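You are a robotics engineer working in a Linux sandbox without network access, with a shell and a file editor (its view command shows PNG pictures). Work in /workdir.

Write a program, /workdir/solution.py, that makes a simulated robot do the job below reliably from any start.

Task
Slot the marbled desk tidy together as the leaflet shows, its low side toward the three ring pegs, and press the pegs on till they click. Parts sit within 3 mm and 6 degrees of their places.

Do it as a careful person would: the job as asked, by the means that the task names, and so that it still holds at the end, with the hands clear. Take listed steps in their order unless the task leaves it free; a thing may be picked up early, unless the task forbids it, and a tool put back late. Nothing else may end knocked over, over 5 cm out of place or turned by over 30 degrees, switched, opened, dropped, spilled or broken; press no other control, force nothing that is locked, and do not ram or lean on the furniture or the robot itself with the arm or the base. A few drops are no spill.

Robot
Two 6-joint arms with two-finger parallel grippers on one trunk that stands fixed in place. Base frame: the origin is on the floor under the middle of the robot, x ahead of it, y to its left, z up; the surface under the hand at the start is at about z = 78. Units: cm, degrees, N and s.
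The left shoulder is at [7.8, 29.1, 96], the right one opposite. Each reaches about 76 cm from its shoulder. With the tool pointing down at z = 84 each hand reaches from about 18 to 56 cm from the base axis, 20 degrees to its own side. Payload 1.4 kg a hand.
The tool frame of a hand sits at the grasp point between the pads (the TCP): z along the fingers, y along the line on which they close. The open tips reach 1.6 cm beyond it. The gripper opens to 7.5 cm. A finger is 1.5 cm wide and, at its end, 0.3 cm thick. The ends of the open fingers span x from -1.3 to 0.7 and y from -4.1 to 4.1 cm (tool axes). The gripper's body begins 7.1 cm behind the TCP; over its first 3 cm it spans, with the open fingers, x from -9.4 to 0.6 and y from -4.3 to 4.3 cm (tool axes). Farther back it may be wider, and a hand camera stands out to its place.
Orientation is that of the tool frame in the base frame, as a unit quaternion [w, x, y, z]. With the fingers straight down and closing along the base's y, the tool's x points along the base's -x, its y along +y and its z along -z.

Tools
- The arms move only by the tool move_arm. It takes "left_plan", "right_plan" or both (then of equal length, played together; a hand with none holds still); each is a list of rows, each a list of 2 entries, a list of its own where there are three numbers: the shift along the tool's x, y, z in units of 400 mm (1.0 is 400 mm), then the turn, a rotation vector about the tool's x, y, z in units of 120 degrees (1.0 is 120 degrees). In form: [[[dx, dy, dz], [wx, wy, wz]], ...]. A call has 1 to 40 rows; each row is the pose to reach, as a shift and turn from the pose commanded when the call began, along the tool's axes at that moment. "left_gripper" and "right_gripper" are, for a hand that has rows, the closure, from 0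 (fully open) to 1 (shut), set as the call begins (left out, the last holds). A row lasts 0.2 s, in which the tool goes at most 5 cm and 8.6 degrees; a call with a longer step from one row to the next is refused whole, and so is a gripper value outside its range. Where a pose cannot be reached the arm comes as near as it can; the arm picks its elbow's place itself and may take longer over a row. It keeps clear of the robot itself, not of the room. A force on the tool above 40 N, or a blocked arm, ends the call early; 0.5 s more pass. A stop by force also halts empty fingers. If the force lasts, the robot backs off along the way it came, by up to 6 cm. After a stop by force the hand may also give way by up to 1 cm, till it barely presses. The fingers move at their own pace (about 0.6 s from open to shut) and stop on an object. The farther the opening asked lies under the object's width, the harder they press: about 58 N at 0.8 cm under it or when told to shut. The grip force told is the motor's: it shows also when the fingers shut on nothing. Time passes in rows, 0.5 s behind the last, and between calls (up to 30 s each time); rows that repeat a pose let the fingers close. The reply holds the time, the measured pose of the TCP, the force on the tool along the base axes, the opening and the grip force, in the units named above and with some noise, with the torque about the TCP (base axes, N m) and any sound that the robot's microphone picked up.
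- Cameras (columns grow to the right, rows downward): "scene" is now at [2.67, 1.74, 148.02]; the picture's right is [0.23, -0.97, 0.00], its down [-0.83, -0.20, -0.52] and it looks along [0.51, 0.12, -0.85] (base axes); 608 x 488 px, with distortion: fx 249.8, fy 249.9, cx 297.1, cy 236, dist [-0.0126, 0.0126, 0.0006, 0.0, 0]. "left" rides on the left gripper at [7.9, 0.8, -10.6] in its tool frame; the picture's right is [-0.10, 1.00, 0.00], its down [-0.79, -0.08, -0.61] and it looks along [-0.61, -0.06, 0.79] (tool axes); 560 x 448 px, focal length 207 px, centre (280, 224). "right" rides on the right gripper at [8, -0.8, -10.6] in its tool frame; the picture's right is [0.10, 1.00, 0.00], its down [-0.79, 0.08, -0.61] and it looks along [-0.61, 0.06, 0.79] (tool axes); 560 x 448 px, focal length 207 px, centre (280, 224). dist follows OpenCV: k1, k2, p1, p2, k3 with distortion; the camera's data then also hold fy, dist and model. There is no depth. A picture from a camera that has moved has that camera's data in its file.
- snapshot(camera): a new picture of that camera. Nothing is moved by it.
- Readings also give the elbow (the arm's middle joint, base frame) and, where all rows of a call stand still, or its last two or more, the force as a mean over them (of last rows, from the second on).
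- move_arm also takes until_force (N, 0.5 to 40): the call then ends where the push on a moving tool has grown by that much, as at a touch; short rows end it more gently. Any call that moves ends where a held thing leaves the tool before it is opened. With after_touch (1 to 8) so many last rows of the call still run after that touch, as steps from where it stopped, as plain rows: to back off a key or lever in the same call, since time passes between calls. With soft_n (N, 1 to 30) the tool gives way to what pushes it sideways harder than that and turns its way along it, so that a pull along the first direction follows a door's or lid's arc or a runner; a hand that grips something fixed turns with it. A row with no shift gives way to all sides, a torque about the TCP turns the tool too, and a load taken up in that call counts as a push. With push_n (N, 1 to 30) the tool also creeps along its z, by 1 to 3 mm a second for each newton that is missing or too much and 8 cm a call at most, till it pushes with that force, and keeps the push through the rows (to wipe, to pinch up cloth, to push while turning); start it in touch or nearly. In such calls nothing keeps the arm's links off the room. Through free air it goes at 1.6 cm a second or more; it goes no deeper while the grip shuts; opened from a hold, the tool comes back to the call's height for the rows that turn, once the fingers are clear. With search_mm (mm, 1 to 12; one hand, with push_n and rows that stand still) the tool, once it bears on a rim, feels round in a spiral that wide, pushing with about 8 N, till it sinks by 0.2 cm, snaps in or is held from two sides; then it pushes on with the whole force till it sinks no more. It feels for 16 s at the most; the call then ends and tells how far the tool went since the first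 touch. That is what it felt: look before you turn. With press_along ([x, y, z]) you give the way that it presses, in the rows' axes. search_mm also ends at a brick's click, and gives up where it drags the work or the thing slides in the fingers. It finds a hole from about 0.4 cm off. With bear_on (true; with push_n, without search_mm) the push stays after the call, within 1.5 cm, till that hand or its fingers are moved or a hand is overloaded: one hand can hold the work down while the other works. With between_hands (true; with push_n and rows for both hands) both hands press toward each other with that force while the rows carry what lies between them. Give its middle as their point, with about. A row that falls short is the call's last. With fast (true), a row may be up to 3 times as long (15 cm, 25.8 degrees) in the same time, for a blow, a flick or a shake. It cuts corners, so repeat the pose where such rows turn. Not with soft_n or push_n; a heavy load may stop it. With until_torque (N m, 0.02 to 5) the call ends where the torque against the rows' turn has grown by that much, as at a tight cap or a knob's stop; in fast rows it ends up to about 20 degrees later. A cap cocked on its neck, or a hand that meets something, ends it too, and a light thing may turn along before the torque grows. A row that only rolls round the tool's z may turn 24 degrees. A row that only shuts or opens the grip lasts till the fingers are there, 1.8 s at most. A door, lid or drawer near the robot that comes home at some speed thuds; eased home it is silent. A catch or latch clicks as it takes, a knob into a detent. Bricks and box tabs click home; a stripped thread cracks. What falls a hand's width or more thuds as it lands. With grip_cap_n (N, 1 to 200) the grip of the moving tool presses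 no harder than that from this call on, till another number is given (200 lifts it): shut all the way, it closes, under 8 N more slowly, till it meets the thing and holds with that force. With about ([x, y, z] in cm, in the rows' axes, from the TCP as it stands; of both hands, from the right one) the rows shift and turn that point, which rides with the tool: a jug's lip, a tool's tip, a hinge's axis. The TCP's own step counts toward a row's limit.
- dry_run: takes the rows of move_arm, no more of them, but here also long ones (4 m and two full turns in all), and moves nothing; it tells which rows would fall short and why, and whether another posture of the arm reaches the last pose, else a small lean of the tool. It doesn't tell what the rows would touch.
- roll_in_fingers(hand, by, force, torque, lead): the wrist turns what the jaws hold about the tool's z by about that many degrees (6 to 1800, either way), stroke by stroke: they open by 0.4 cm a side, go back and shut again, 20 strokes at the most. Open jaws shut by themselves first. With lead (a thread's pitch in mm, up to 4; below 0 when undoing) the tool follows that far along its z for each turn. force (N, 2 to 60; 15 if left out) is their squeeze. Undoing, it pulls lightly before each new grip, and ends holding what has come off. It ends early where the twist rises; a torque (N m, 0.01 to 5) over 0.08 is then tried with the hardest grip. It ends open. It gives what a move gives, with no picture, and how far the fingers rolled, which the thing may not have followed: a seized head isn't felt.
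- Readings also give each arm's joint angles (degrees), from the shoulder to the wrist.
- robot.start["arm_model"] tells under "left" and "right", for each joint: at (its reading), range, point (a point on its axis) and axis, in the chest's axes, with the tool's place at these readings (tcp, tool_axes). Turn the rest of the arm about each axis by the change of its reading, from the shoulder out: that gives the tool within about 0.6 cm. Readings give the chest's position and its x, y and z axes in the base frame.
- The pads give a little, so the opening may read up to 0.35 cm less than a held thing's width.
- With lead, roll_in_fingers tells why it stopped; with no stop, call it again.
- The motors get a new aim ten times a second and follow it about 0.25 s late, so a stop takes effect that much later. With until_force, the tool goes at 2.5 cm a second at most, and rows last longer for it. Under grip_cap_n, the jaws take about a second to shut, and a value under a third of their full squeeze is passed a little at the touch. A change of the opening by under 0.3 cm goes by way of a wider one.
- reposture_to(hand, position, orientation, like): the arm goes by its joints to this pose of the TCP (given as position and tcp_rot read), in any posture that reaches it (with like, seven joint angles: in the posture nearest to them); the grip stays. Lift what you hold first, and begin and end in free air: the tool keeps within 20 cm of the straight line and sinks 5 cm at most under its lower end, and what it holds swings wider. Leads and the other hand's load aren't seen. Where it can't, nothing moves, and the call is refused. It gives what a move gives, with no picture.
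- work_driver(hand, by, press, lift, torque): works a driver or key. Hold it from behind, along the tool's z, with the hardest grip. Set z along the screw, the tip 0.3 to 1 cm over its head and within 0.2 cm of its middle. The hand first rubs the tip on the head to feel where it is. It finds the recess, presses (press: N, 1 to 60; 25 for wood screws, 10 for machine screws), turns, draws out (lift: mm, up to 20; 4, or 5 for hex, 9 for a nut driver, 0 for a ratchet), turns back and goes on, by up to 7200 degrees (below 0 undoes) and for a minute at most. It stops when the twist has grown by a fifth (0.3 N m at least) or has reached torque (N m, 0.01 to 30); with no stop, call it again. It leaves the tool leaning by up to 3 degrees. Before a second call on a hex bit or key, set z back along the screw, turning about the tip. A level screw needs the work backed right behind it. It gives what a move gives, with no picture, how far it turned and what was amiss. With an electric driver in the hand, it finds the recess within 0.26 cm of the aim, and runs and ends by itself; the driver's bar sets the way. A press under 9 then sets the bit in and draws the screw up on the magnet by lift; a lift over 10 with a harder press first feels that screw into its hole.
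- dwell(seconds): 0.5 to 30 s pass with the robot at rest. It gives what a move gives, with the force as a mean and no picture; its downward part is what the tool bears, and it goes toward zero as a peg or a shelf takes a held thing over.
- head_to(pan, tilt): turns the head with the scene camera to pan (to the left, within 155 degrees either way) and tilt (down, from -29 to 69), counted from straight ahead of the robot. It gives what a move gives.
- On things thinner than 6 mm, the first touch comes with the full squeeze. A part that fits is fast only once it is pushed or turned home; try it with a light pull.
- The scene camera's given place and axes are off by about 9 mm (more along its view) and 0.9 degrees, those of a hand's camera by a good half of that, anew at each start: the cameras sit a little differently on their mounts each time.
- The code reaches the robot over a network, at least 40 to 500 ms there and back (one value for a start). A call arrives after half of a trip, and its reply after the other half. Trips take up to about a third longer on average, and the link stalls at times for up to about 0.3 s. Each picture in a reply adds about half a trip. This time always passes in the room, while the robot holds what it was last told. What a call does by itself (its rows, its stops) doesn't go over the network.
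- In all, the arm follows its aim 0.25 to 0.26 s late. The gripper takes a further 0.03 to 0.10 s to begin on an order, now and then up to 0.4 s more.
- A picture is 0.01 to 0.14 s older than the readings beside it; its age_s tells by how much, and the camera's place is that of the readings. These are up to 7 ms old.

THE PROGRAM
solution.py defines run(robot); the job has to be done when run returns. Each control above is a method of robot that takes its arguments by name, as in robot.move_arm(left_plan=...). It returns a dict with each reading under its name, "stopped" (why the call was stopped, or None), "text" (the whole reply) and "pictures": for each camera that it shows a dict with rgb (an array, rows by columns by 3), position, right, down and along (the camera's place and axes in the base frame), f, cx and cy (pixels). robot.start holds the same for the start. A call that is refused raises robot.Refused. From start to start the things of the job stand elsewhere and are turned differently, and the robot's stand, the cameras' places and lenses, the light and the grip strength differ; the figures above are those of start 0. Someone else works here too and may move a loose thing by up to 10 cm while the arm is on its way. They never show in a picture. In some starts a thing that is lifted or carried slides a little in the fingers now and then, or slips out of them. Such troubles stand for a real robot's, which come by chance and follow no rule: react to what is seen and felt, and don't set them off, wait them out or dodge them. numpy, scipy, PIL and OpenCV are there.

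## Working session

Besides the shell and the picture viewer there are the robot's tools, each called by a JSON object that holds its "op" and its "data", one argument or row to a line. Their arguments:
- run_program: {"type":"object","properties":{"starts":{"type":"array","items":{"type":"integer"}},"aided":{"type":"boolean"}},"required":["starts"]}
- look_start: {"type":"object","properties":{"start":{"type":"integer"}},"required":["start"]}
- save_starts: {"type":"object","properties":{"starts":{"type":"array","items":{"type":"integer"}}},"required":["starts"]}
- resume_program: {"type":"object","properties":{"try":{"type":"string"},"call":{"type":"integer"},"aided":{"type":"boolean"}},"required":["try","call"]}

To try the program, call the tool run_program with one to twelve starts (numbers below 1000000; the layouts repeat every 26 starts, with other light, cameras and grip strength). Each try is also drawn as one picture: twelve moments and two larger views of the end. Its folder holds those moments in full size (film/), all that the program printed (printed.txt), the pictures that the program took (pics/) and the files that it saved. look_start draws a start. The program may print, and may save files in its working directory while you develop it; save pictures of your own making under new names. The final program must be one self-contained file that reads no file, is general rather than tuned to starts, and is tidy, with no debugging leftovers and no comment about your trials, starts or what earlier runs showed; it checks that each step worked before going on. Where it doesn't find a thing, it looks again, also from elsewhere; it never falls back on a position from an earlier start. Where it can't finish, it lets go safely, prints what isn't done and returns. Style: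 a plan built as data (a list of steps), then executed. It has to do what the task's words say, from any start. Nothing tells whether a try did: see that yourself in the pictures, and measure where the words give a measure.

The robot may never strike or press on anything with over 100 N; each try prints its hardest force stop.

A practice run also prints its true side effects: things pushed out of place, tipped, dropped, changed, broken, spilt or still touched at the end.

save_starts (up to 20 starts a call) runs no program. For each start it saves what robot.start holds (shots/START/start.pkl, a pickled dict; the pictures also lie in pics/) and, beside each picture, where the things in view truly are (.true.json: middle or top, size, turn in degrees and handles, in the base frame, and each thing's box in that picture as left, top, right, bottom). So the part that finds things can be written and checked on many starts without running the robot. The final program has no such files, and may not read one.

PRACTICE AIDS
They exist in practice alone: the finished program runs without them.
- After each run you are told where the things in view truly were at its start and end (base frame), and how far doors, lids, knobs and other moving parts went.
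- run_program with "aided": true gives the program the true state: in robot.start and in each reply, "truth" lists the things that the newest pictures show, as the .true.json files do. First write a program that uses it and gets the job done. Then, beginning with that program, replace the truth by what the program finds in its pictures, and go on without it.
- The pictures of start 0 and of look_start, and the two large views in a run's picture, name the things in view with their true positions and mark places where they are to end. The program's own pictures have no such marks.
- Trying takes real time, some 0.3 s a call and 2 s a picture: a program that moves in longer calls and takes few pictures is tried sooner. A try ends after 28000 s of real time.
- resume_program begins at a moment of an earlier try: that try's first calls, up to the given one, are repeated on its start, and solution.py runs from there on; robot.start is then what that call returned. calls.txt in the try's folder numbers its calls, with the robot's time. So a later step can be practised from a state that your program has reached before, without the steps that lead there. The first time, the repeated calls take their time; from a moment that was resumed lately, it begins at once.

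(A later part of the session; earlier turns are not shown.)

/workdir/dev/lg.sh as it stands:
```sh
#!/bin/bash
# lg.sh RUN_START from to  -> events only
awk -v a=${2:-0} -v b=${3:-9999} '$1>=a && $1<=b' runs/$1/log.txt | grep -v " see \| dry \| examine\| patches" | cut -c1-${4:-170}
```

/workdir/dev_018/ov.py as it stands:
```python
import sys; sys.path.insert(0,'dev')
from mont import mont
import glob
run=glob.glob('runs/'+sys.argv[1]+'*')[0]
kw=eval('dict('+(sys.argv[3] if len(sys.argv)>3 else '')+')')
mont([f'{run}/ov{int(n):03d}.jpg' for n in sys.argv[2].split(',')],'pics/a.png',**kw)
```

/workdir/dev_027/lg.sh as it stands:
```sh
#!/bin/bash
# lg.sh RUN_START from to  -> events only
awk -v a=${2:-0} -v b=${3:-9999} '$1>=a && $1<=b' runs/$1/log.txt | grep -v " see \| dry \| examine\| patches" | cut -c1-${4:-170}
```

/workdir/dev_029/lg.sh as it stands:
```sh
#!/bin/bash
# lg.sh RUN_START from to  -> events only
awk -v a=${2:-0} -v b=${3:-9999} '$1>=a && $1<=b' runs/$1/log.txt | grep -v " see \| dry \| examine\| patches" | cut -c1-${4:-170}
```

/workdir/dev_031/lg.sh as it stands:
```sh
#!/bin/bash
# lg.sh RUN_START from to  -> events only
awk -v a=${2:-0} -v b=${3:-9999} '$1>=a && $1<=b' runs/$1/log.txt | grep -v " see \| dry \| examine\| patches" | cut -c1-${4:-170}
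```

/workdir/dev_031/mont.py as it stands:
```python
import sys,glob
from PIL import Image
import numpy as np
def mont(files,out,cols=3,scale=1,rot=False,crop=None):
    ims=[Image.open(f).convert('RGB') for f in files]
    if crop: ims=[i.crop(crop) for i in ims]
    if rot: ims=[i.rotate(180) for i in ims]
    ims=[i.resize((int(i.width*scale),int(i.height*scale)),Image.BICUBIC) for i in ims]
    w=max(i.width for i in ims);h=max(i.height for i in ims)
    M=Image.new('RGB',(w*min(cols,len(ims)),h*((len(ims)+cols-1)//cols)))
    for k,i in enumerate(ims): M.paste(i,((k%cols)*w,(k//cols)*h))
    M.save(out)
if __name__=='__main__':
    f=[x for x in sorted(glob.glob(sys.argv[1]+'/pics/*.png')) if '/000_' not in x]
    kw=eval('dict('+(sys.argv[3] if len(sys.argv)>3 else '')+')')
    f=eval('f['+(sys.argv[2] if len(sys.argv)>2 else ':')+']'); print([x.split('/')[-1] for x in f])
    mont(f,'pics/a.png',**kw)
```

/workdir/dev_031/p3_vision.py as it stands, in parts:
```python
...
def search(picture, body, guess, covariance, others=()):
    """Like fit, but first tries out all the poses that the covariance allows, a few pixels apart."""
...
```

{"op": "run_program", "data": {
  "starts": [143,154,155,156,157,158,159,160,161,162,163,164]
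}}

```text
start 143: the program ran to its end; ended at 1073 s after 703 calls; force stops 0; side effects: none; picture: runs/034_start143/film.png
truly, at the start (base frame, cm): tidy base middle [42.2, 31.3, 79.1], turned 73.0 degrees; long panel middle [40.7, -8.8, 81.7], turned 2.0 degrees; long panel middle [41.0, -17.5, 82.5], turned 2.0 degrees; long panel middle [40.4, 0.0, 83.2], turned 2.0 degrees; cross panel middle [40.2, 4.4, 83.1], turned 2.0 degrees; cross panel middle [40.5, -4.4, 83.1], turned 2.0 degrees; cross panel middle [40.9, -13.1, 83.1], turned -178.0 degrees; cross panel middle [41.2, -21.9, 83.1], turned 2.0 degrees; ring peg middle [36.3, -24.8, 80.0], turned -10.0 degrees; ring peg middle [50.6, -20.9, 80.0], turned 59.0 degrees; ring peg middle [45.3, 11.4, 79.1], turned -174.0 degrees; panel board middle [40.8, -11.3, 79.4], turned -88.0 degrees; dial middle [57.5, -61.0, 82.8], turned to 0.0 degrees (shut 0.0, open 355.0); kitchen timer middle [57.5, -61.0, 79.7], turned -90.0 degrees; heart charm middle [65.1, 6.1, 78.5], turned -90.0 degrees; rose charm middle [66.5, 11.5, 78.5], turned -90.0 degrees
truly, at the end (base frame, cm): tidy base middle [41.2, 21.8, 79.1], turned -130.0 degrees; long panel middle [39.0, 23.7, 81.7], turned 50.0 degrees; long panel middle [42.2, 21.0, 82.5], turned 50.0 degrees; long panel middle [45.4, 18.3, 83.2], turned 50.0 degrees; cross panel middle [43.6, 22.7, 83.8], turned -40.0 degrees; cross panel middle [38.0, 16.0, 83.8], turned -40.0 degrees; cross panel middle [40.8, 19.4, 83.8], turned -40.0 degrees; cross panel middle [46.5, 26.1, 83.8], turned -40.0 degrees; ring peg middle [33.7, 22.4, 80.8], turned 72.0 degrees; ring peg middle [36.6, 25.7, 80.7], turned 51.0 degrees; ring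 peg middle [39.4, 29.1, 80.7], turned 74.0 degrees; panel board middle [40.9, -11.4, 79.4], turned -88.0 degrees; dial middle [57.5, -61.0, 82.8], turned to 0.0 degrees (shut 0.0, open 355.0); kitchen timer middle [57.5, -61.0, 79.7], turned -90.0 degrees; bottle top middle [60.2, 39.9, 79.1], turned -67.0 degrees; rose charm middle [66.5, 11.5, 78.5], turned -90.0 degrees
truly, parts that move: dial turns from 0 (shut) to 355 (open) degrees: 0 at the start, 0 to 0 on the way, 0 at the end
  the teal panel sticks on its way down
done 703

start 154: the program ran to its end; ended at 814 s after 586 calls; force stops 0; side effects: none; picture: runs/034_start154/film.png
truly, at the start (base frame, cm): tidy base middle [46.9, 29.0, 79.1], turned 151.0 degrees; long panel middle [47.8, -6.5, 81.7], turned 0.0 degrees; long panel middle [47.7, -15.3, 82.5], turned 0.0 degrees; long panel middle [47.9, 2.3, 83.2], turned 0.0 degrees; cross panel middle [47.9, 6.7, 83.1], turned 0.0 degrees; cross panel middle [47.8, -2.1, 83.1], turned 0.0 degrees; cross panel middle [47.8, -10.9, 83.1], turned 180.0 degrees; cross panel middle [47.7, -19.7, 83.1], turned 0.0 degrees; ring peg middle [59.1, -23.0, 78.8], turned -95.0 degrees; ring peg middle [59.2, -5.3, 79.1], turned -149.0 degrees; ring peg middle [35.1, -12.5, 79.1], turned 129.0 degrees; panel board middle [47.8, -9.1, 79.4], turned -90.0 degrees; dial middle [62.5, -61.0, 82.8], turned to 0.0 degrees (shut 0.0, open 355.0); kitchen timer middle [62.5, -61.0, 79.7], turned -90.0 degrees
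truly, at the end (base frame, cm): tidy base middle [46.8, 23.9, 79.1], turned -127.0 degrees; long panel middle [44.5, 25.7, 81.8], turned 53.0 degrees; long panel middle [47.9, 23.1, 82.5], turned 53.0 degrees; long panel middle [51.2, 20.6, 83.3], turned 53.0 degrees; cross panel middle [49.2, 24.9, 83.8], turned -37.0 degrees; cross panel middle [43.8, 17.9, 83.8], turned -37.0 degrees; cross panel middle [46.5, 21.4, 83.8], turned -37.0 degrees; cross panel middle [51.8, 28.4, 83.8], turned -37.0 degrees; ring peg middle [39.3, 24.1, 80.7], turned 23.0 degrees; ring peg middle [41.9, 27.6, 80.7], turned -129.0 degrees; ring peg middle [44.6, 31.1, 80.7], turned 148.0 degrees; panel board middle [47.8, -9.1, 79.4], turned -90.0 degrees; dial middle [62.5, -61.0, 82.8], turned to 0.0 degrees (shut 0.0, open 355.0); kitchen timer middle [62.5, -61.0, 79.7], turned -90.0 degrees
truly, parts that move: dial turns from 0 (shut) to 355 (open) degrees: 0 at the start, 0 to 0 on the way, 0 at the end
done 586

start 155: the program ran to its end; ended at 688 s after 448 calls; force stops 0; side effects: none; picture: runs/034_start155/film.png
truly, at the start (base frame, cm): tidy base middle [46.7, 29.8, 79.1], turned -169.0 degrees; long panel middle [49.4, -2.2, 81.7], turned 0.0 degrees; long panel middle [49.4, -11.0, 82.5], turned 0.0 degrees; long panel middle [49.5, 6.6, 83.2], turned 0.0 degrees; cross panel middle [49.6, 11.0, 83.1], turned 0.0 degrees; cross panel middle [49.5, 2.2, 83.1], turned 0.0 degrees; cross panel middle [49.4, -6.6, 83.1], turned 180.0 degrees; cross panel middle [49.3, -15.4, 83.1], turned 0.0 degrees; ring peg middle [39.9, -21.7, 80.0], turned 31.0 degrees; ring peg middle [35.3, -16.0, 79.1], turned -126.0 degrees; ring peg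 middle [36.1, -9.0, 79.1], turned -23.0 degrees; panel board middle [49.4, -4.8, 79.4], turned -90.0 degrees; dial middle [62.5, -61.0, 82.8], turned to 0.0 degrees (shut 0.0, open 355.0); kitchen timer middle [62.5, -61.0, 79.7], turned -90.0 degrees
truly, at the end (base frame, cm): tidy base middle [49.1, 27.7, 79.1], turned -123.0 degrees; long panel middle [46.6, 29.4, 81.7], turned 57.0 degrees; long panel middle [50.1, 27.1, 82.5], turned 57.0 degrees; long panel middle [53.6, 24.8, 83.2], turned 57.0 degrees; cross panel middle [51.3, 28.9, 83.8], turned -33.0 degrees; cross panel middle [46.5, 21.5, 83.8], turned -33.0 degrees; cross panel middle [48.9, 25.2, 83.8], turned -33.0 degrees; cross panel middle [53.8, 32.6, 83.8], turned -34.0 degrees; ring peg middle [41.6, 27.4, 80.7], turned 57.0 degrees; ring peg middle [44.0, 31.1, 80.7], turned -101.0 degrees; ring peg middle [46.4, 34.8, 80.7], turned -5.0 degrees; panel board middle [49.4, -4.7, 79.4], turned -91.0 degrees; dial middle [62.5, -61.0, 82.8], turned to 0.0 degrees (shut 0.0, open 355.0); bottle top middle [65.2, 39.9, 79.1], turned -67.0 degrees; kitchen timer middle [62.5, -61.0, 79.7], turned -90.0 degrees; bottle top middle [65.2, 43.7, 79.1], turned -90.0 degrees
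truly, parts that move: dial turns from 0 (shut) to 355 (open) degrees: 0 at the start, 0 to 0 on the way, 0 at the end
  the orange peg is out of reach
done 448

start 156: the program ran to its end; ended at 657 s after 415 calls; force stops 0; side effects: none; picture: runs/034_start156/film.png
truly, at the start (base frame, cm): tidy base middle [48.3, 28.7, 79.2], turned 139.0 degrees; long panel middle [43.5, -0.9, 81.7], turned 0.0 degrees; long panel middle [43.5, -9.7, 82.5], turned 0.0 degrees; long panel middle [43.5, 7.9, 83.2], turned 0.0 degrees; cross panel middle [43.5, 12.3, 83.1], turned 0.0 degrees; cross panel middle [43.5, 3.5, 83.1], turned 0.0 degrees; cross panel middle [43.5, -5.3, 83.1], turned 180.0 degrees; cross panel middle [43.5, -14.1, 83.1], turned 0.0 degrees; ring peg middle [54.5, -8.5, 79.1], turned 50.0 degrees; ring peg middle [31.8, -10.1, 79.1], turned -11.0 degrees; ring peg middle [30.0, -15.4, 79.1], turned 154.0 degrees; panel board middle [43.5, -3.5, 79.4], turned -90.0 degrees; dial middle [57.5, -56.0, 82.8], turned to 0.0 degrees (shut 0.0, open 355.0); kitchen timer middle [57.5, -56.0, 79.7], turned -90.0 degrees; heart charm middle [65.1, 11.1, 78.5], turned -90.0 degrees; rose charm middle [66.5, 16.5, 78.5], turned -90.0 degrees
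truly, at the end (base frame, cm): tidy base middle [43.1, 29.5, 79.1], turned -121.0 degrees; long panel middle [40.5, 31.1, 81.7], turned 59.0 degrees; long panel middle [44.1, 28.9, 82.5], turned 59.0 degrees; long panel middle [47.7, 26.8, 83.2], turned 59.0 degrees; cross panel middle [45.3, 30.8, 83.8], turned -31.0 degrees; cross panel middle [40.8, 23.2, 83.8], turned -31.0 degrees; cross panel middle [43.0, 27.0, 83.8], turned -31.0 degrees; cross panel middle [47.5, 34.6, 83.8], turned -31.0 degrees; ring peg middle [35.6, 28.9, 80.7], turned 35.0 degrees; ring peg middle [37.8, 32.6, 80.7], turned 19.0 degrees; ring peg middle [40.1, 36.4, 80.7], turned -173.0 degrees; dial middle [57.5, -56.0, 82.8], turned to 0.0 degrees (shut 0.0, open 355.0); kitchen timer middle [57.5, -56.0, 79.7], turned -90.0 degrees; panel board middle [43.5, -3.5, 79.4], turned -90.0 degrees; bottle top middle [60.2, 44.9, 79.1], turned -67.0 degrees; bottle top middle [60.2, 48.7, 79.1], turned -90.0 degrees
truly, parts that move: dial turns from 0 (shut) to 355 (open) degrees: 0 at the start, 0 to 0 on the way, 0 at the end; kitchen scale tare button slides from 0 (shut) to 2 (open) mm: -0 at the start, -0 to -0 on the way, -0 at the end
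done 415

start 157: the program ran to its end; ended at 759 s after 465 calls; force stops 0; side effects: none; picture: runs/034_start157/film.png
truly, at the start (base frame, cm): tidy base middle [43.1, 31.8, 79.1], turned 73.0 degrees; long panel middle [43.5, -0.9, 81.7], turned 0.0 degrees; long panel middle [43.5, -9.7, 82.5], turned 0.0 degrees; long panel middle [43.5, 7.9, 83.2], turned 0.0 degrees; cross panel middle [43.5, 12.3, 83.1], turned 0.0 degrees; cross panel middle [43.5, 3.5, 83.1], turned 0.0 degrees; cross panel middle [43.5, -5.3, 83.1], turned 180.0 degrees; cross panel middle [43.5, -14.1, 83.1], turned 0.0 degrees; ring peg middle [31.6, -7.7, 79.1], turned 142.0 degrees; ring peg middle [51.4, -21.0, 80.0], turned -79.0 degrees; ring peg middle [37.7, -19.1, 80.0], turned -90.0 degrees; panel board middle [43.5, -3.5, 79.4], turned -90.0 degrees; dial middle [57.5, -56.0, 82.8], turned to 0.0 degrees (shut 0.0, open 355.0); kitchen timer middle [57.5, -56.0, 79.7], turned -90.0 degrees; heart charm middle [65.1, 11.1, 78.5], turned -90.0 degrees; rose charm middle [66.5, 16.5, 78.5], turned -90.0 degrees
truly, at the end (base frame, cm): tidy base middle [42.6, 29.5, 79.1], turned -118.0 degrees; long panel middle [40.0, 31.0, 81.7], turned 61.0 degrees; long panel middle [43.7, 29.0, 82.5], turned 61.0 degrees; long panel middle [47.4, 27.0, 83.2], turned 62.0 degrees; cross panel middle [44.8, 30.9, 83.8], turned -29.0 degrees; cross panel middle [40.6, 23.2, 83.8], turned -29.0 degrees; cross panel middle [42.7, 27.0, 83.8], turned -29.0 degrees; cross panel middle [46.9, 34.8, 83.8], turned -29.0 degrees; ring peg middle [39.3, 36.3, 80.8], turned 171.0 degrees; ring peg middle [37.2, 32.5, 80.8], turned -55.0 degrees; ring peg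 middle [35.1, 28.6, 80.7], turned -61.0 degrees; dial middle [57.5, -56.0, 82.8], turned to 0.0 degrees (shut 0.0, open 355.0); kitchen timer middle [57.5, -56.0, 79.7], turned -90.0 degrees; panel board middle [43.5, -3.4, 79.4], turned -90.0 degrees; bottle top middle [60.2, 44.9, 79.1], turned -67.0 degrees; leaflet middle [43.2, 65.7, 91.3], turned -91.0 degrees
truly, parts that move: dial turns from 0 (shut) to 355 (open) degrees: 0 at the start, 0 to 0 on the way, 0 at the end; kitchen scale tare button slides from 0 (shut) to 2 (open) mm: -0 at the start, -0 to -0 on the way, -0 at the end
  the blue panel does not sit in its groove
done 465

start 158: the program ran to its end; ended at 665 s after 400 calls; force stops 0; side effects: none; picture: runs/034_start158/film.png
truly, at the start (base frame, cm): tidy base middle [47.4, 19.5, 79.1], turned 25.0 degrees; long panel middle [49.7, -13.0, 81.7], turned -2.0 degrees; long panel middle [49.4, -21.8, 82.5], turned -2.0 degrees; long panel middle [49.9, -4.2, 83.2], turned -2.0 degrees; cross panel middle [50.0, 0.2, 83.1], turned -2.0 degrees; cross panel middle [49.8, -8.6, 83.1], turned -2.0 degrees; cross panel middle [49.5, -17.4, 83.1], turned 178.0 degrees; cross panel middle [49.3, -26.2, 83.1], turned -2.0 degrees; ring peg middle [36.7, -10.3, 79.1], turned 159.0 degrees; ring peg middle [34.9, -27.9, 79.1], turned -51.0 degrees; ring peg middle [57.4, -29.8, 80.0], turned -73.0 degrees; panel board middle [49.6, -15.6, 79.4], turned -92.0 degrees
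truly, at the end (base frame, cm): tidy base middle [49.1, 17.7, 79.1], turned -134.0 degrees; long panel middle [43.8, 22.6, 80.5], turned 46.0 degrees; long panel middle [47.0, 19.6, 80.6], turned 47.0 degrees; long panel middle [55.6, 11.4, 80.3], turned 45.0 degrees; cross panel middle [50.1, 0.2, 83.1], turned -2.0 degrees; cross panel middle [49.8, -8.6, 83.1], turned -2.0 degrees; cross panel middle [56.3, 8.0, 84.2], turned 149.0 degrees; cross panel middle [49.3, -26.2, 83.1], turned -2.0 degrees; ring peg middle [36.7, -10.3, 79.1], turned 159.0 degrees; ring peg middle [34.9, -27.9, 79.1], turned -51.0 degrees; ring peg middle [57.4, -29.8, 80.0], turned -73.0 degrees; panel board middle [49.6, -15.6, 79.4], turned -92.0 degrees
  the teal panel sticks on its way down
  the base is not where it was
  the base is not to be seen
  the base is not to be seen
  the base is not to be seen
  the base is not to be seen
NOT DONE slot in the second inner cross panel

start 159: the program ran to its end; ended at 721 s after 501 calls; force stops 0; side effects: none; picture: runs/034_start159/film.png
truly, at the start (base frame, cm): tidy base middle [47.0, 23.4, 79.2], turned -107.0 degrees; long panel middle [38.5, -5.9, 81.7], turned 0.0 degrees; long panel middle [38.5, -14.7, 82.5], turned 0.0 degrees; long panel middle [38.5, 2.9, 83.2], turned 0.0 degrees; cross panel middle [38.5, 7.3, 83.1], turned 0.0 degrees; cross panel middle [38.5, -1.5, 83.1], turned 0.0 degrees; cross panel middle [38.5, -10.3, 83.1], turned 180.0 degrees; cross panel middle [38.5, -19.1, 83.1], turned 0.0 degrees; ring peg middle [27.2, -18.5, 79.1], turned -140.0 degrees; ring peg middle [49.8, -18.9, 79.1], turned -49.0 degrees; ring peg middle [26.9, -25.1, 79.1], turned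 147.0 degrees; panel board middle [38.5, -8.5, 79.4], turned -90.0 degrees; heart charm middle [60.1, 6.1, 78.5], turned -90.0 degrees; rose charm middle [61.5, 11.5, 78.5], turned -90.0 degrees; baking paper middle [63.0, -19.1, 78.2], its own corners [[50.7, -2.6, 78.5], [50.7, -35.6, 78.0], [75.2, -35.7, 78.2], [75.2, -2.7, 78.6]], 100% lying open; star charm middle [65.1, 7.2, 78.4], turned -90.0 degrees
truly, at the end (base frame, cm): tidy base middle [40.6, 24.5, 79.1], turned -127.0 degrees; long panel middle [38.2, 26.3, 81.7], turned 53.0 degrees; long panel middle [41.6, 23.8, 82.5], turned 53.0 degrees; long panel middle [44.9, 21.2, 83.2], turned 53.0 degrees; cross panel middle [43.0, 25.5, 83.8], turned -37.0 degrees; cross panel middle [37.6, 18.5, 83.8], turned -37.0 degrees; cross panel middle [40.3, 22.0, 83.8], turned -37.0 degrees; cross panel middle [45.6, 29.0, 83.8], turned -37.0 degrees; ring peg middle [38.4, 31.7, 80.7], turned -135.0 degrees; ring peg middle [35.8, 28.2, 80.8], turned -53.0 degrees; ring peg middle [33.1, 24.7, 80.7], turned 178.0 degrees; dial middle [52.5, -61.0, 82.8], turned to 0.0 degrees (shut 0.0, open 355.0); panel board middle [38.6, -8.6, 79.4], turned -90.0 degrees; kitchen timer middle [52.5, -61.0, 79.7], turned -90.0 degrees; bottle top middle [55.2, 39.9, 79.1], turned -67.0 degrees; steel beaker middle [64.5, -43.2, 81.5], turned -90.0 degrees
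truly, parts that move: dial turns from 0 (shut) to 355 (open) degrees: 0 at the start, 0 to 0 on the way, 0 at the end; kitchen scale tare button slides from 0 (shut) to 2 (open) mm: -0 at the start, -0 to -0 on the way, -0 at the end
done 501

start 160: the program ran to its end; ended at 733 s after 409 calls; force stops 0; side effects: none; picture: runs/034_start160/film.png
truly, at the start (base frame, cm): tidy base middle [45.6, 28.1, 79.2], turned -166.0 degrees; long panel middle [34.6, -2.2, 81.7], turned 1.0 degrees; long panel middle [34.7, -11.0, 82.5], turned 1.0 degrees; long panel middle [34.5, 6.6, 83.2], turned 1.0 degrees; cross panel middle [34.4, 11.0, 83.1], turned 1.0 degrees; cross panel middle [34.5, 2.2, 83.1], turned 1.0 degrees; cross panel middle [34.6, -6.6, 83.1], turned -179.0 degrees; cross panel middle [34.7, -15.4, 83.1], turned 1.0 degrees; ring peg middle [27.1, -20.8, 80.0], turned -91.0 degrees; ring peg middle [31.3, -19.5, 80.0], turned 98.0 degrees; ring peg middle [49.4, 4.8, 79.1], turned -18.0 degrees; panel board middle [34.6, -4.8, 79.4], turned -89.0 degrees; dial middle [52.5, -56.0, 82.8], turned to 0.0 degrees (shut 0.0, open 355.0); kitchen timer middle [52.5, -56.0, 79.7], turned -90.0 degrees; heart charm middle [60.1, 11.1, 78.5], turned -90.0 degrees; rose charm middle [61.5, 16.5, 78.5], turned -90.0 degrees
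truly, at the end (base frame, cm): tidy base middle [41.4, 28.2, 79.1], turned -121.0 degrees; long panel middle [38.9, 29.8, 81.7], turned 59.0 degrees; long panel middle [42.5, 27.6, 82.5], turned 59.0 degrees; long panel middle [46.1, 25.4, 83.2], turned 59.0 degrees; cross panel middle [43.6, 29.5, 83.8], turned -31.0 degrees; cross panel middle [39.1, 21.9, 83.8], turned -31.0 degrees; cross panel middle [41.4, 25.7, 83.8], turned -31.0 degrees; cross panel middle [45.9, 33.3, 83.8], turned -31.0 degrees; ring peg middle [33.9, 27.6, 80.7], turned -53.0 degrees; ring peg middle [36.1, 31.4, 80.8], turned 128.0 degrees; ring peg middle [38.4, 35.1, 80.7], turned -17.0 degrees; dial middle [52.5, -56.0, 82.8], turned to 0.0 degrees (shut 0.0, open 355.0); kitchen timer middle [52.5, -56.0, 79.7], turned -90.0 degrees; panel board middle [34.6, -4.9, 79.4], turned -89.0 degrees; bottle top middle [55.2, 44.9, 79.1], turned -67.0 degrees; steel beaker middle [64.5, -38.2, 81.5], turned -90.0 degrees
truly, parts that move: dial turns from 0 (shut) to 355 (open) degrees: 0 at the start, 0 to 0 on the way, 0 at the end
done 409

start 161: the program ran to its end; ended at 822 s after 572 calls; force stops 0; side effects: none; picture: runs/034_start161/film.png
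truly, at the start (base frame, cm): tidy base middle [46.4, 24.6, 79.1], turned 101.0 degrees; long panel middle [48.5, -10.9, 81.7], turned 0.0 degrees; long panel middle [48.5, -19.7, 82.5], turned 0.0 degrees; long panel middle [48.5, -2.1, 83.2], turned 0.0 degrees; cross panel middle [48.5, 2.3, 83.1], turned 0.0 degrees; cross panel middle [48.5, -6.5, 83.1], turned 0.0 degrees; cross panel middle [48.5, -15.3, 83.1], turned 180.0 degrees; cross panel middle [48.5, -24.1, 83.1], turned 0.0 degrees; ring peg middle [59.7, -18.8, 79.1], turned 34.0 degrees; ring peg middle [37.0, -18.8, 79.1], turned 142.0 degrees; ring peg middle [51.4, -27.4, 80.0], turned -76.0 degrees; panel board middle [48.5, -13.5, 79.4], turned -90.0 degrees
truly, at the end (base frame, cm): tidy base middle [47.3, 19.6, 79.1], turned -132.0 degrees; long panel middle [45.1, 21.6, 81.7], turned 48.0 degrees; long panel middle [48.2, 18.8, 82.5], turned 48.0 degrees; long panel middle [51.3, 16.0, 83.2], turned 48.0 degrees; cross panel middle [49.7, 20.4, 83.8], turned -42.0 degrees; cross panel middle [43.8, 13.9, 83.8], turned -42.0 degrees; cross panel middle [46.7, 17.1, 83.8], turned -43.0 degrees; cross panel middle [52.6, 23.7, 83.8], turned -42.0 degrees; ring peg middle [45.7, 26.9, 80.7], turned 62.0 degrees; ring peg middle [42.8, 23.7, 80.7], turned 158.0 degrees; ring peg middle [39.8, 20.4, 80.8], turned -40.0 degrees; panel board middle [48.8, -13.8, 79.4], turned -90.0 degrees
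done 572

start 162: the program ran to its end; ended at 931 s after 682 calls; force stops 0; side effects: none; picture: runs/034_start162/film.png
truly, at the start (base frame, cm): tidy base middle [49.6, 13.5, 79.1], turned -26.0 degrees; long panel middle [47.3, -18.5, 81.7], turned -3.0 degrees; long panel middle [46.9, -27.2, 82.5], turned -3.0 degrees; long panel middle [47.7, -9.7, 83.2], turned -3.0 degrees; cross panel middle [47.9, -5.3, 83.1], turned -3.0 degrees; cross panel middle [47.5, -14.1, 83.1], turned -3.0 degrees; cross panel middle [47.1, -22.9, 83.1], turned 177.0 degrees; cross panel middle [46.7, -31.6, 83.1], turned -3.0 degrees; ring peg middle [43.6, -35.3, 80.0], turned -8.0 degrees; ring peg middle [59.6, -22.9, 79.1], turned 110.0 degrees; ring peg middle [37.7, -32.3, 80.0], turned 175.0 degrees; panel board middle [47.2, -21.1, 79.4], turned -93.0 degrees
truly, at the end (base frame, cm): tidy base middle [47.7, 12.1, 79.1], turned -141.0 degrees; long panel middle [45.9, 14.5, 81.7], turned 39.0 degrees; long panel middle [48.5, 11.2, 82.5], turned 39.0 degrees; long panel middle [51.2, 7.9, 83.2], turned 39.0 degrees; cross panel middle [50.3, 12.5, 83.8], turned -51.0 degrees; cross panel middle [43.4, 7.0, 83.8], turned -51.0 degrees; cross panel middle [46.8, 9.8, 83.8], turned -51.0 degrees; cross panel middle [53.7, 15.3, 83.8], turned -51.0 degrees; ring peg middle [40.5, 14.1, 80.7], turned 3.0 degrees; ring peg middle [43.9, 16.8, 80.7], turned 107.0 degrees; ring peg middle [47.3, 19.6, 80.7], turned -177.0 degrees; panel board middle [47.2, -21.1, 79.4], turned -93.0 degrees
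done 682

start 163: the program ran to its end; ended at 972 s after 594 calls; force stops 0; side effects: none; picture: runs/034_start163/film.png
truly, at the start (base frame, cm): tidy base middle [47.2, 21.4, 79.1], turned 153.0 degrees; long panel middle [48.5, -10.9, 81.7], turned 0.0 degrees; long panel middle [48.5, -19.7, 82.5], turned 0.0 degrees; long panel middle [48.5, -2.1, 83.2], turned 0.0 degrees; cross panel middle [48.5, 2.3, 83.1], turned 0.0 degrees; cross panel middle [48.5, -6.5, 83.1], turned 0.0 degrees; cross panel middle [48.5, -15.3, 83.1], turned 180.0 degrees; cross panel middle [48.5, -24.1, 83.1], turned 0.0 degrees; ring peg middle [35.8, -12.0, 79.1], turned 9.0 degrees; ring peg middle [37.5, -21.4, 79.1], turned -164.0 degrees; ring peg middle [37.4, -28.7, 79.1], turned 104.0 degrees; panel board middle [48.5, -13.5, 79.4], turned -90.0 degrees
truly, at the end (base frame, cm): tidy base middle [47.7, 19.4, 79.1], turned -132.0 degrees; long panel middle [45.5, 21.5, 81.7], turned 48.0 degrees; long panel middle [48.6, 18.7, 82.5], turned 48.0 degrees; long panel middle [51.8, 15.8, 83.2], turned 48.0 degrees; cross panel middle [50.1, 20.3, 83.8], turned -42.0 degrees; cross panel middle [44.3, 13.7, 83.8], turned -42.0 degrees; cross panel middle [47.2, 17.0, 83.8], turned -42.0 degrees; cross panel middle [53.1, 23.6, 83.8], turned -42.0 degrees; ring peg middle [46.1, 26.8, 80.7], turned 24.0 degrees; ring peg middle [43.2, 23.5, 80.7], turned -144.0 degrees; ring peg middle [40.2, 20.2, 80.7], turned 139.0 degrees; panel board middle [48.9, -13.9, 79.4], turned -90.0 degrees
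truly, parts that move: dial turns from 0 (shut) to 355 (open) degrees: 0 at the start, 0 to 0 on the way, 0 at the end
done 594

start 164: the program ran to its end; ended at 1021 s after 614 calls; force stops 0; side effects: none; picture: runs/034_start164/film.png
truly, at the start (base frame, cm): tidy base middle [45.3, 12.4, 79.1], turned 113.0 degrees; long panel middle [42.4, -19.1, 81.7], turned 2.0 degrees; long panel middle [42.7, -27.9, 82.5], turned 2.0 degrees; long panel middle [42.0, -10.3, 83.2], turned 2.0 degrees; cross panel middle [41.9, -5.9, 83.1], turned 2.0 degrees; cross panel middle [42.2, -14.7, 83.1], turned 2.0 degrees; cross panel middle [42.5, -23.5, 83.1], turned -178.0 degrees; cross panel middle [42.8, -32.3, 83.1], turned 2.0 degrees; ring peg middle [54.1, -13.2, 79.1], turned 105.0 degrees; ring peg middle [34.4, -24.4, 80.0], turned 125.0 degrees; ring peg middle [50.9, -21.9, 80.0], turned -45.0 degrees; panel board middle [42.5, -21.7, 79.4], turned -88.0 degrees; dial middle [57.5, -71.0, 82.8], turned to 0.0 degrees (shut 0.0, open 355.0)
truly, at the end (base frame, cm): tidy base middle [40.9, 10.8, 79.1], turned -147.0 degrees; long panel middle [39.3, 13.2, 81.7], turned 33.0 degrees; long panel middle [41.6, 9.7, 82.5], turned 33.0 degrees; long panel middle [43.9, 6.2, 83.2], turned 33.0 degrees; cross panel middle [43.4, 10.9, 83.8], turned -57.0 degrees; cross panel middle [36.1, 6.1, 83.8], turned -57.0 degrees; cross panel middle [39.8, 8.5, 83.8], turned -57.0 degrees; cross panel middle [47.1, 13.3, 83.8], turned -57.0 degrees; ring peg middle [33.9, 13.5, 80.7], turned 64.0 degrees; ring peg middle [37.6, 15.9, 80.8], turned 131.0 degrees; ring peg middle [41.3, 18.3, 80.7], turned -77.0 degrees; panel board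 middle [42.5, -21.7, 79.4], turned -88.0 degrees; bottle top middle [60.2, 29.9, 79.1], turned -67.0 degrees; rose charm middle [66.5, 1.5, 78.5], turned -90.0 degrees; heart charm middle [65.1, -3.9, 78.5], turned -90.0 degrees; baking paper middle [68.0, -29.1, 78.2], its own corners [[55.7, -12.6, 78.5], [55.7, -45.6, 78.0], [80.2, -45.7, 78.2], [80.2, -12.7, 78.6]], 100% lying open
truly, parts that move: dial turns from 0 (shut) to 355 (open) degrees: 0 at the start, 0 to 0 on the way, 0 at the end
done 614
```

```bash
cd /workdir; grep -n "=====" runs/034_start158/log.txt; dev/lg.sh 034_start158 225 345 170
```

```text
1:  0    0 ===== 0 survey []
5:  3    2 ===== 1 fit_long ['blue', -135]
52: 74  103 ===== 2 fit_long ['yellow', -135]
95:135  202 ===== 3 fit_long ['pink', -135]
119:172  262 ===== 4 fit_cross [4, 2.2, -135]
206:291  461 ===== 5 fit_cross [0, -2.2, -25]
233  375 gripped 0.4 54.6 [-0.8  0.5 -0.2]
243  389 HOVER 0 [-0.01 -0.    2.58 -0.13 -4.22 -0.21]
245  392 RAILS [-0.1   0.05  1.03 -0.25 -0.51 -0.1 ] [ 4.7  2.5 -0.1]
246  394 down [-0.12  0.1   0.11 -0.2  -0.06 -0.06] [1.3 0.5 0.2]
252  399 INSPECT teal panel [-0.01 -0.01 -0.02 -0.26 -0.07  0.07]
261  417 gripped 0.4 53.6 [-4.3  3.6  0.3]
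273  437 lowest -0.15 24.83345771965898
275  438 down 7.2 [ 0.07  0.    7.13 -0.17  0.13  0.12] [ 3.  -1.   0.6]
277  441 down 5.7 [-0.02  0.14  5.85 -0.01  0.24  0.06] [-0.6 -0.3  1.1]
279  444 down 4.2 [ 0.09 -0.01  4.13  0.16  0.04 -0.29] [-5.9  1.7 -1.6]
281  447 down 2.8 [-0.01  0.02  2.76 -0.09 -0.25  0.14] [-5.8  2.3 -1.1]
283  450 down 1.6 [-0.01 -0.03  1.7   0.02 -0.03  0.13] [-0.3 -0.2  1.3]
285  454 down -0.15 [-0.   -0.03  0.05  0.18  0.21  0.16] [-2.4  1.2  4.3]
291  461 INSPECT teal panel [-0.01 -0.    0.06  0.05  0.21  0.1 ]
291  461 ===== 5 fit_cross [0, -2.2, -25]
291  461 turn 112.291244887971 112.291244887971
301  480 gripped 0.43 53.3 [ 0.9 -0.1  1.7]
304  488 turned 0.43 54.5 [-4.9  0.8 -0.7]
317  503 gripped 0.4 53.8 [ 4.7 -3.9  1.4]
330  522 lowest -0.15 25.100975548087924
332  524 down 7.2 [ 0.07  0.05  7.21 -0.04  0.03 -0.27] [ 3.4 -1.1  1.7]
334  526 down 5.7 [ 0.05  0.04  5.82  0.06 -0.09 -0.35] [ 0.4  0.3 -0.3]
336  528 down 4.2 [-0.02 -0.    4.15 -0.13 -0.18  0.03] [-0.5  1.1  1.1]
338  531 down 2.8 [ 0.49 -0.01  2.94  0.26 -0.76 -0.11] [-1.9 -0.1  0.6]
340  533 down 1.6 [ 0.45  0.03  1.75  0.24 -1.16 -0.5 ] [ 1.3 -1.4  0.9]
342  535 down -0.15 [ 0.38  0.    1.   -0.46 -2.31 -0.81] [-3.9  2.3 16.9]
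342  535 TROUBLE the teal panel sticks on its way down
```

```bash
cd /workdir; for r in runs/034_*; do echo "$r: $(grep -E 'lowest|INSPECT teal|silent' $r/log.txt | awk '{ if ($3=="lowest") printf "L%.2f/t%.0f ", $4, $5; else if ($3=="silent") printf "SILENT "; else {s=$0; sub(/.*\[/,"",s); sub(/\]/,"",s); split(s,a," "); printf "z%.2f | ", a[3]} }')"; done
```

```text
runs/034_start143: L1.05/t35 z0.00 | L-0.15/t25 z0.06 | L-0.15/t25 z0.05 | L-0.15/t25 z-0.00 | z0.01 | L-0.15/t25 z0.04 | 
runs/034_start154: L1.05/t40 z0.04 | L-0.15/t25 z0.08 | L0.25/t25 z-0.02 | z0.03 | L0.45/t25 z0.05 | 
runs/034_start155: L-0.15/t26 z0.04 | L0.45/t25 z0.00 | L0.25/t25 z0.03 | L0.05/t45 z0.02 | 
runs/034_start156: L-0.15/t25 z0.02 | L-0.15/t24 z0.02 | L0.25/t25 z0.00 | L-0.15/t35 z0.02 | 
runs/034_start157: L-0.15/t25 z0.01 | L-0.15/t25 z0.08 | L0.25/t25 z0.01 | L-0.15/t35 z0.04 | 
runs/034_start158: z-0.02 | L-0.15/t25 z0.06 | L-0.15/t25 z-0.00 | 
runs/034_start159: L0.05/t24 z0.06 | L0.25/t24 z0.06 | L-0.15/t25 z-0.00 | L0.05/t45 z0.05 | 
runs/034_start160: L-0.15/t27 z-0.00 | L-0.15/t25 z0.04 | L0.65/t25 z-0.01 | L-0.15/t39 z0.07 | 
runs/034_start161: z-0.01 | L-0.15/t25 z0.01 | L-0.15/t27 z0.07 | L-0.15/t33 z0.04 | z0.02 | L-0.15/t24 z0.04 | 
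runs/034_start162: z0.01 | L-0.15/t38 z-0.09 | L0.05/t24 z0.02 | L-0.15/t45 z0.04 | z-0.00 | L0.65/t24 z0.04 | SILENT 
runs/034_start163: z0.01 | L0.05/t25 z0.06 | L-0.15/t25 z0.07 | L0.65/t25 z0.01 | z0.04 | L-0.15/t28 z0.03 | 
runs/034_start164: z0.00 | L0.25/t25 z0.03 | L0.65/t25 z-0.03 | L-0.15/t39 z0.01 | z0.01 | L0.85/t24 z-0.05 | 
```

```bash
cd /workdir; awk '$1>=330 && $1<=365' runs/034_start158/log.txt | cut -c1-190; ls runs/034_start158/ov3[2-6]*.jpg | tr '\n' ' '; cat dev/ov.py
```

```text
330  522 lowest -0.15 25.100975548087924
332  524 see left base 0.78 368 [-0.01  0.02 -0.01  0.28  0.01 -0.02]
332  524 down 7.2 [ 0.07  0.05  7.21 -0.04  0.03 -0.27] [ 3.4 -1.1  1.7]
334  526 see left base 0.75 368 [ 0.03  0.02 -0.01  0.02 -0.07 -0.02]
334  526 down 5.7 [ 0.05  0.04  5.82  0.06 -0.09 -0.35] [ 0.4  0.3 -0.3]
336  528 see left base 0.78 397 [ 0.06  0.09  0.01 -0.11  0.04 -0.04]
336  528 down 4.2 [-0.02 -0.    4.15 -0.13 -0.18  0.03] [-0.5  1.1  1.1]
338  531 see left base 0.61 327 [-0.04 -0.21 -0.03 -0.05  0.06 -0.01]
338  531 down 2.8 [ 0.49 -0.01  2.94  0.26 -0.76 -0.11] [-1.9 -0.1  0.6]
340  533 see left base 0.72 393 [-0.11  0.04  0.01 -0.07  0.13  0.5 ]
340  533 down 1.6 [ 0.45  0.03  1.75  0.24 -1.16 -0.5 ] [ 1.3 -1.4  0.9]
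342  535 see left base 0.58 310 [ 0.08  0.18 -0.24 -0.78  0.06  0.34]
342  535 down -0.15 [ 0.38  0.    1.   -0.46 -2.31 -0.81] [-3.9  2.3 16.9]
342  535 TROUBLE the teal panel sticks on its way down
346  543 see left base 0.10 39 [ 0.08 -0.3   0.13 -0.03 -0.07 -0.01]
346  543 SURPRISE [ 0.31 -1.77 -0.17 -0.07  0.03  2.53]
346  543 see left base 0.11 48 [ 0.09 -2.14  0.11 -0.02 -0.1   0.59]
347  543 see left base 0.09 37 [ 0.07 -0.4   0.12 -0.03 -0.05 -0.13]
347  543 SURPRISE [ 0.16 -1.75 -0.21 -0.12  0.1   2.82]
347  543 see left base 0.11 48 [ 0.08 -2.13  0.08 -0.01 -0.1   0.51]
347  543 TROUBLE the base is not where it was
349  547 see left rack 0.86 138 [-0.05 -0.12  0.08  0.02 -0.03  0.01]
349  547 choose left base [('0.09', 38), ('0.09', 40), ('0.21', 63), ('0.11', 49), ('0.08', 37), ('0.18', 48)] [56.66 11.2  79.5 ] -135.0
352  560 see left rack 0.92 157 [-0.09 -0.15 -0.14 -0.07  0.14 -0.21]
352  560 choose left base [('0.20', 40), ('0.16', 35), ('0.23', 34), ('0.23', 34), ('0.11', 17), ('0.30', 24)] [68.66 35.94 79.5 ] -90.00000000000001
354  565 see left rack 0.87 98 [ 0.1  -0.05 -0.16 -0.08  0.12  0.01]
354  565 choose left base [('0.27', 19), ('0.20', 40), ('0.31', 28), ('0.25', 22), ('0.23', 23), ('0.17', 30)] [55.92 11.2  79.5 ] 45.00000000000001
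356  570 see left rack 0.95 175 [ 0.17 -0.07 -0.12 -0.07  0.02  0.03]
356  570 choose left base [('0.09', 22), ('0.15', 14), ('0.10', 25), ('0.17', 49), ('0.09', 23), ('0.28', 27)] [57.43 12.71 79.5 ] 45.00000000000001
356  570 TROUBLE the base is not to be seen
358  574 see left rack 0.95 175 [ 0.13 -0.12 -0.13 -0.04  0.01 -0.02]
358  574 choose left base [('0.21', 19), ('0.09', 23), ('0.17', 51), ('0.10', 26), ('0.27', 28), ('0.10', 26)] [57.43 12.71 79.5 ] 45.00000000000001
360  580 see left rack 0.90 154 [ 0.02 -0.05 -0.06 -0.07  0.09 -0.  ]
360  580 choose left base [('0.19', 39), ('0.21', 34), ('0.16', 34), ('0.22', 33), ('0.32', 28), ('0.08', 15)] [68.68 35.96 79.5 ] -90.00000000000001
362  585 see left rack 0.84 97 [ 0.01 -0.17 -0.19 -0.06  0.11 -0.15]
362  585 choose left base [('0.28', 21), ('0.20', 37), ('0.11', 23), ('0.28', 25), ('0.23', 22), ('0.21', 35)] [55.94 11.95 79.5 ] 45.00000000000001
364  590 see left rack 0.93 169 [ 0.21 -0.07 -0.05 -0.09 -0.02  0.08]
364  590 choose left base [('0.17', 14), ('0.08', 21), ('0.17', 50), ('0.08', 16), ('0.11', 14), ('0.08', 12)] [40.95 12.7  79.5 ] -90.00000000000001
364  590 TROUBLE the base is not to be seen
runs/034_start158/ov323.jpg runs/034_start158/ov324.jpg runs/034_start158/ov327.jpg runs/034_start158/ov328.jpg runs/034_start158/ov332.jpg runs/034_start158/ov334.jpg runs/034_start158/ov336.jpg runs/034_start158/ov338.jpg runs/034_start158/ov340.jpg runs/034_start158/ov342.jpg runs/034_start158/ov346.jpg runs/034_start158/ov347.jpg runs/034_start158/ov349.jpg runs/034_start158/ov352.jpg runs/034_start158/ov354.jpg runs/034_start158/ov356.jpg runs/034_start158/ov358.jpg runs/034_start158/ov360.jpg runs/034_start158/ov362.jpg runs/034_start158/ov364.jpg runs/034_start158/ov366.jpg runs/034_start158/ov368.jpg import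 sys,os; sys.path.insert(0,'dev')
from mont import mont
import glob
run=glob.glob('runs/'+sys.argv[1]+'*')[0]
kw=eval('dict('+(sys.argv[3] if len(sys.argv)>3 else '')+')')
fs=[]
for n in sys.argv[2].split(','):
    n=int(n)
    while not os.path.exists(f'{run}/ov{n:03d}.jpg') and n>0: n-=1
    fs.append(f'{run}/ov{n:03d}.jpg'); print(n,end=' ')
mont(fs,'pics/a.png',**kw)
```

```bash
cd /workdir; python3 dev/ov.py 034_start158 336,338,340,342,346,349 'cols=3,scale=0.55'
```

```text
336 338 340 342 346 349 
```

View /workdir/pics/a.png

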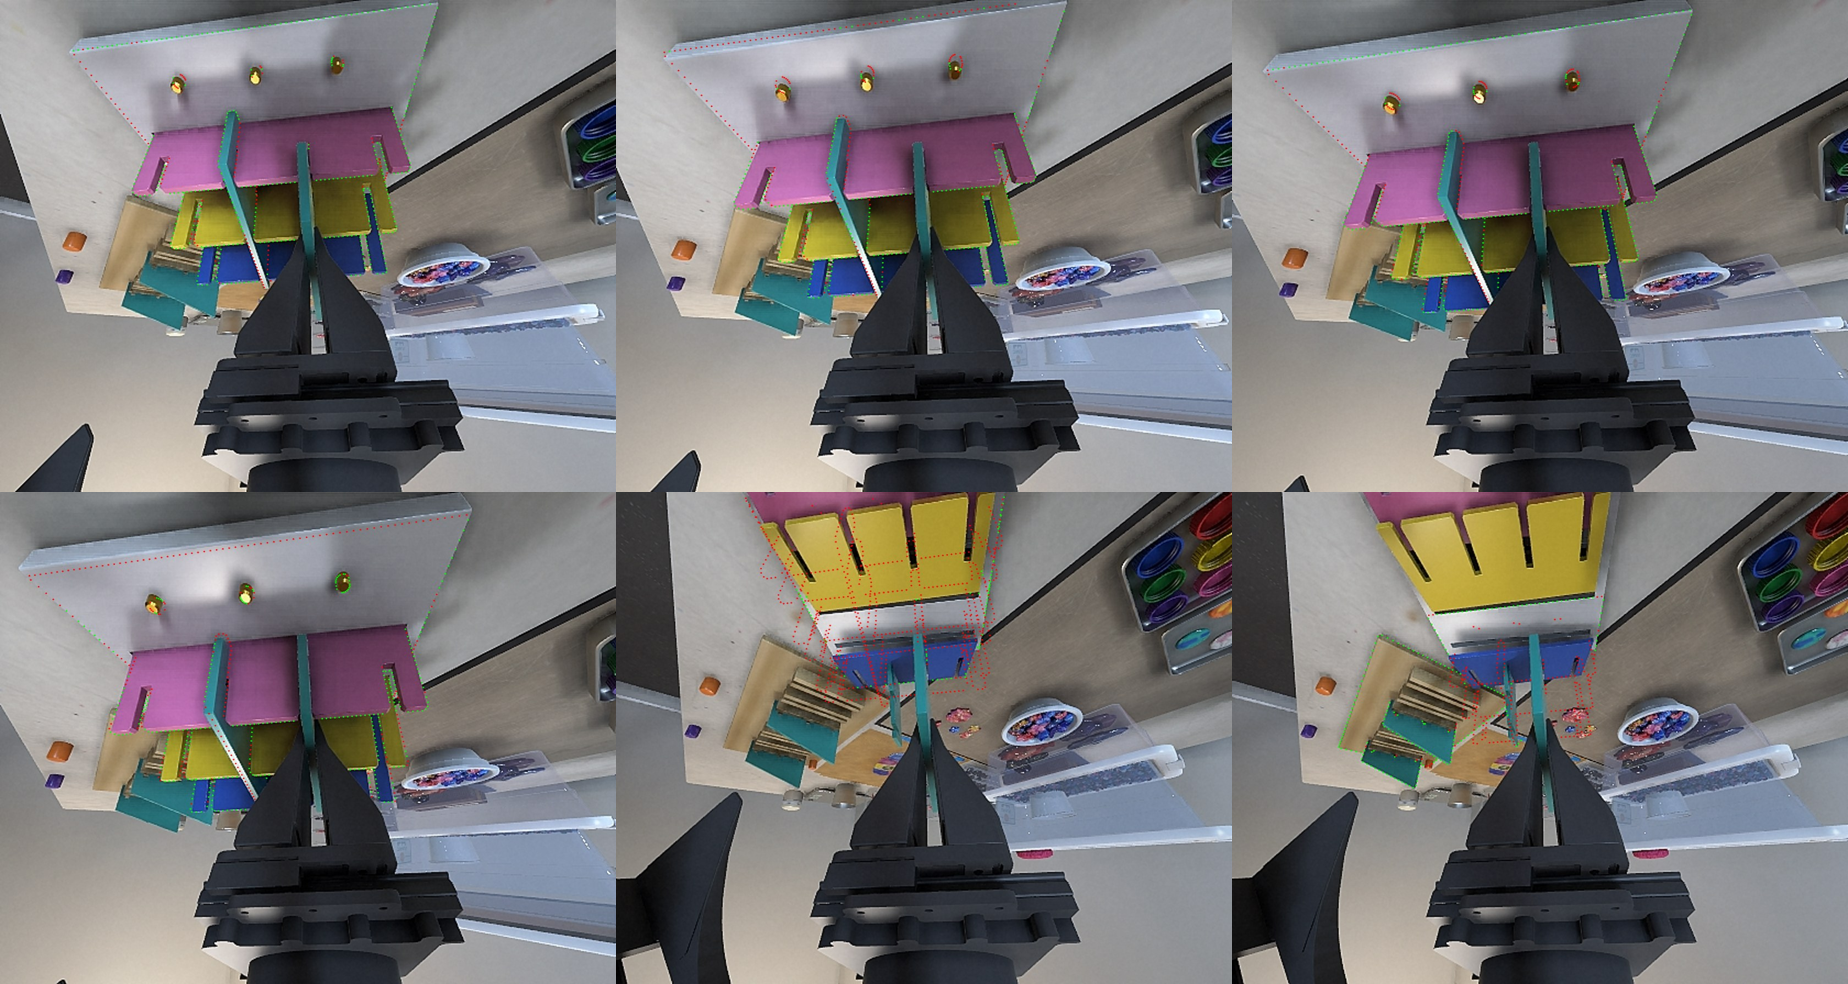

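```bash
cd /workdir; awk '$1>=317 && $1<=330' runs/034_start158/log.txt | cut -c1-120; for r in runs/0{28,30,31,34}_*; do grep -B7 "sticks on its way" $r/log.txt | grep -E " down |sticks" | sed "s|^|${r:5} |" | cut -c1-110; done; python3 - <<'E'
import glob,re,numpy as np
rows=[]
for r in glob.glob('runs/03[014]_*'):
    for l in open(r+'/log.txt'):
        m=re.search(r' down ([-\d.]+) \[([^\]]*)\] \[([^\]]*)\]',l)
        if m: rows.append([float(m.group(1)),*map(float,m.group(2).split()),*map(float,m.group(3).split())])
R=np.array(rows)
for h in (7.2,5.7,4.2,2.8,1.6,-0.15):
    a=R[R[:,0]==h]; print(h,len(a),'x pct',np.percentile(np.abs(a[:,1]),[50,90,97,100]).round(2),'dz',np.percentile(a[:,3]-h,[3,50,90,97,100]).round(2),'fz',np.percentile(a[:,9],[50,90,97,100]).round(1))
E
```

```text
317  503 gripped 0.4 53.8 [ 4.7 -3.9  1.4]
318  503 see left rack 0.79 187 [-0.03 -0.07  0.02  0.15  0.04 -0.06]
323  515 see left base 0.84 336 [ 0.16  0.11 -0.09  0.22 -0.25 -0.6 ]
324  515 see right base 0.80 301 [ 0.08 -0.    0.09 -0.14 -0.01  0.01]
324  515 see right teal panel 0.58 36 [-0.06 -0.02  0.05 -0.   -0.42 -0.01]
324  515 see left teal panel 0.93 41 [ 0.02 -0.01  0.02  0.04  0.07 -0.14]
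327  519 see left base 0.78 349 [-0.02  0.05 -0.06  0.17 -0.02 -0.08]
328  519 see right base 0.78 282 [ 0.11  0.02  0.09 -0.01  0.   -0.04]
328  519 see right teal panel 0.85 58 [ 0.01 -0.05 -0.03 -0.   -0.24  0.  ]
328  519 see left teal panel 0.93 41 [ 0.02  0.    0.02 -0.03  0.11 -0.07]
330  522 lowest -0.15 25.100975548087924
030_start129 279  417 down 7.2 [ 0.09 -0.2   7.56  0.13 -0.16 -0.26] [-1.5 -0.5 -0.3]
030_start129 279  417 TROUBLE the teal panel sticks on its way down
034_start143 207  323 down 5.7 [0.   0.02 5.82 0.18 0.07 0.12] [0.7 0.2 2.3]
034_start143 209  326 down 4.2 [-0.02  0.03  4.2   0.2   0.19  0.02] [-1.7 -0.6  2. ]
034_start143 211  329 down 2.8 [-0.41 -0.01  3.05 -0.07  0.94  0.21] [0.1 0.2 3.6]
034_start143 213  332 down 1.6 [-0.87  0.01  3.05 -0.25  2.3  -0.05] [-6.4 -2.8 25.8]
034_start143 213  332 TROUBLE the teal panel sticks on its way down
034_start158 336  528 down 4.2 [-0.02 -0.    4.15 -0.13 -0.18  0.03] [-0.5  1.1  1.1]
034_start158 338  531 down 2.8 [ 0.49 -0.01  2.94  0.26 -0.76 -0.11] [-1.9 -0.1  0.6]
034_start158 340  533 down 1.6 [ 0.45  0.03  1.75  0.24 -1.16 -0.5 ] [ 1.3 -1.4  0.9]
034_start158 342  535 down -0.15 [ 0.38  0.    1.   -0.46 -2.31 -0.81] [-3.9  2.3 16.9]
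034_start158 342  535 TROUBLE the teal panel sticks on its way down
7.2 136 x pct [0.06 0.16 0.2  0.39] dz [-0.14  0.08  0.21  0.27  0.42] fz [1.  2.1 2.5 3. ]
5.7 135 x pct [0.05 0.11 0.14 0.22] dz [-0.13  0.    0.13  0.17  0.22] fz [1.1 2.2 2.7 3.4]
4.2 135 x pct [0.05 0.1  0.14 0.2 ] dz [-0.14  0.    0.1   0.14  0.22] fz [1.  2.  2.4 3.2]
2.8 135 x pct [0.04 0.11 0.19 0.49] dz [-0.13  0.    0.07  0.17  0.25] fz [1.  1.9 2.6 3.6]
1.6 135 x pct [0.03 0.08 0.13 0.87] dz [-0.17  0.    0.09  0.15  1.45] fz [ 1.1  2.2  2.5 25.8]
-0.15 115 x pct [0.03 0.07 0.1  0.38] dz [0.15 0.23 0.29 0.4  1.15] fz [ 7.1 11.1 13.3 16.9]
```

```bash
cd /workdir; cp solution.py /tmp/sol_034.py; cat > solution.py <<'E'
import cv2, numpy as np
def run(robot):
    for c in ("right", "scene"):
        r = robot.snapshot(camera=c)
        cv2.imwrite(f"x_{c}.png", np.asarray(r["pictures"][c]["rgb"])[:, :, ::-1])
        for t in r.get("truth", []):
            if "panel" in t["name"] or "base" in t["name"]: print(c, {k: v for k, v in t.items() if k not in ("box",)})
E
```

```text
(no output)
```

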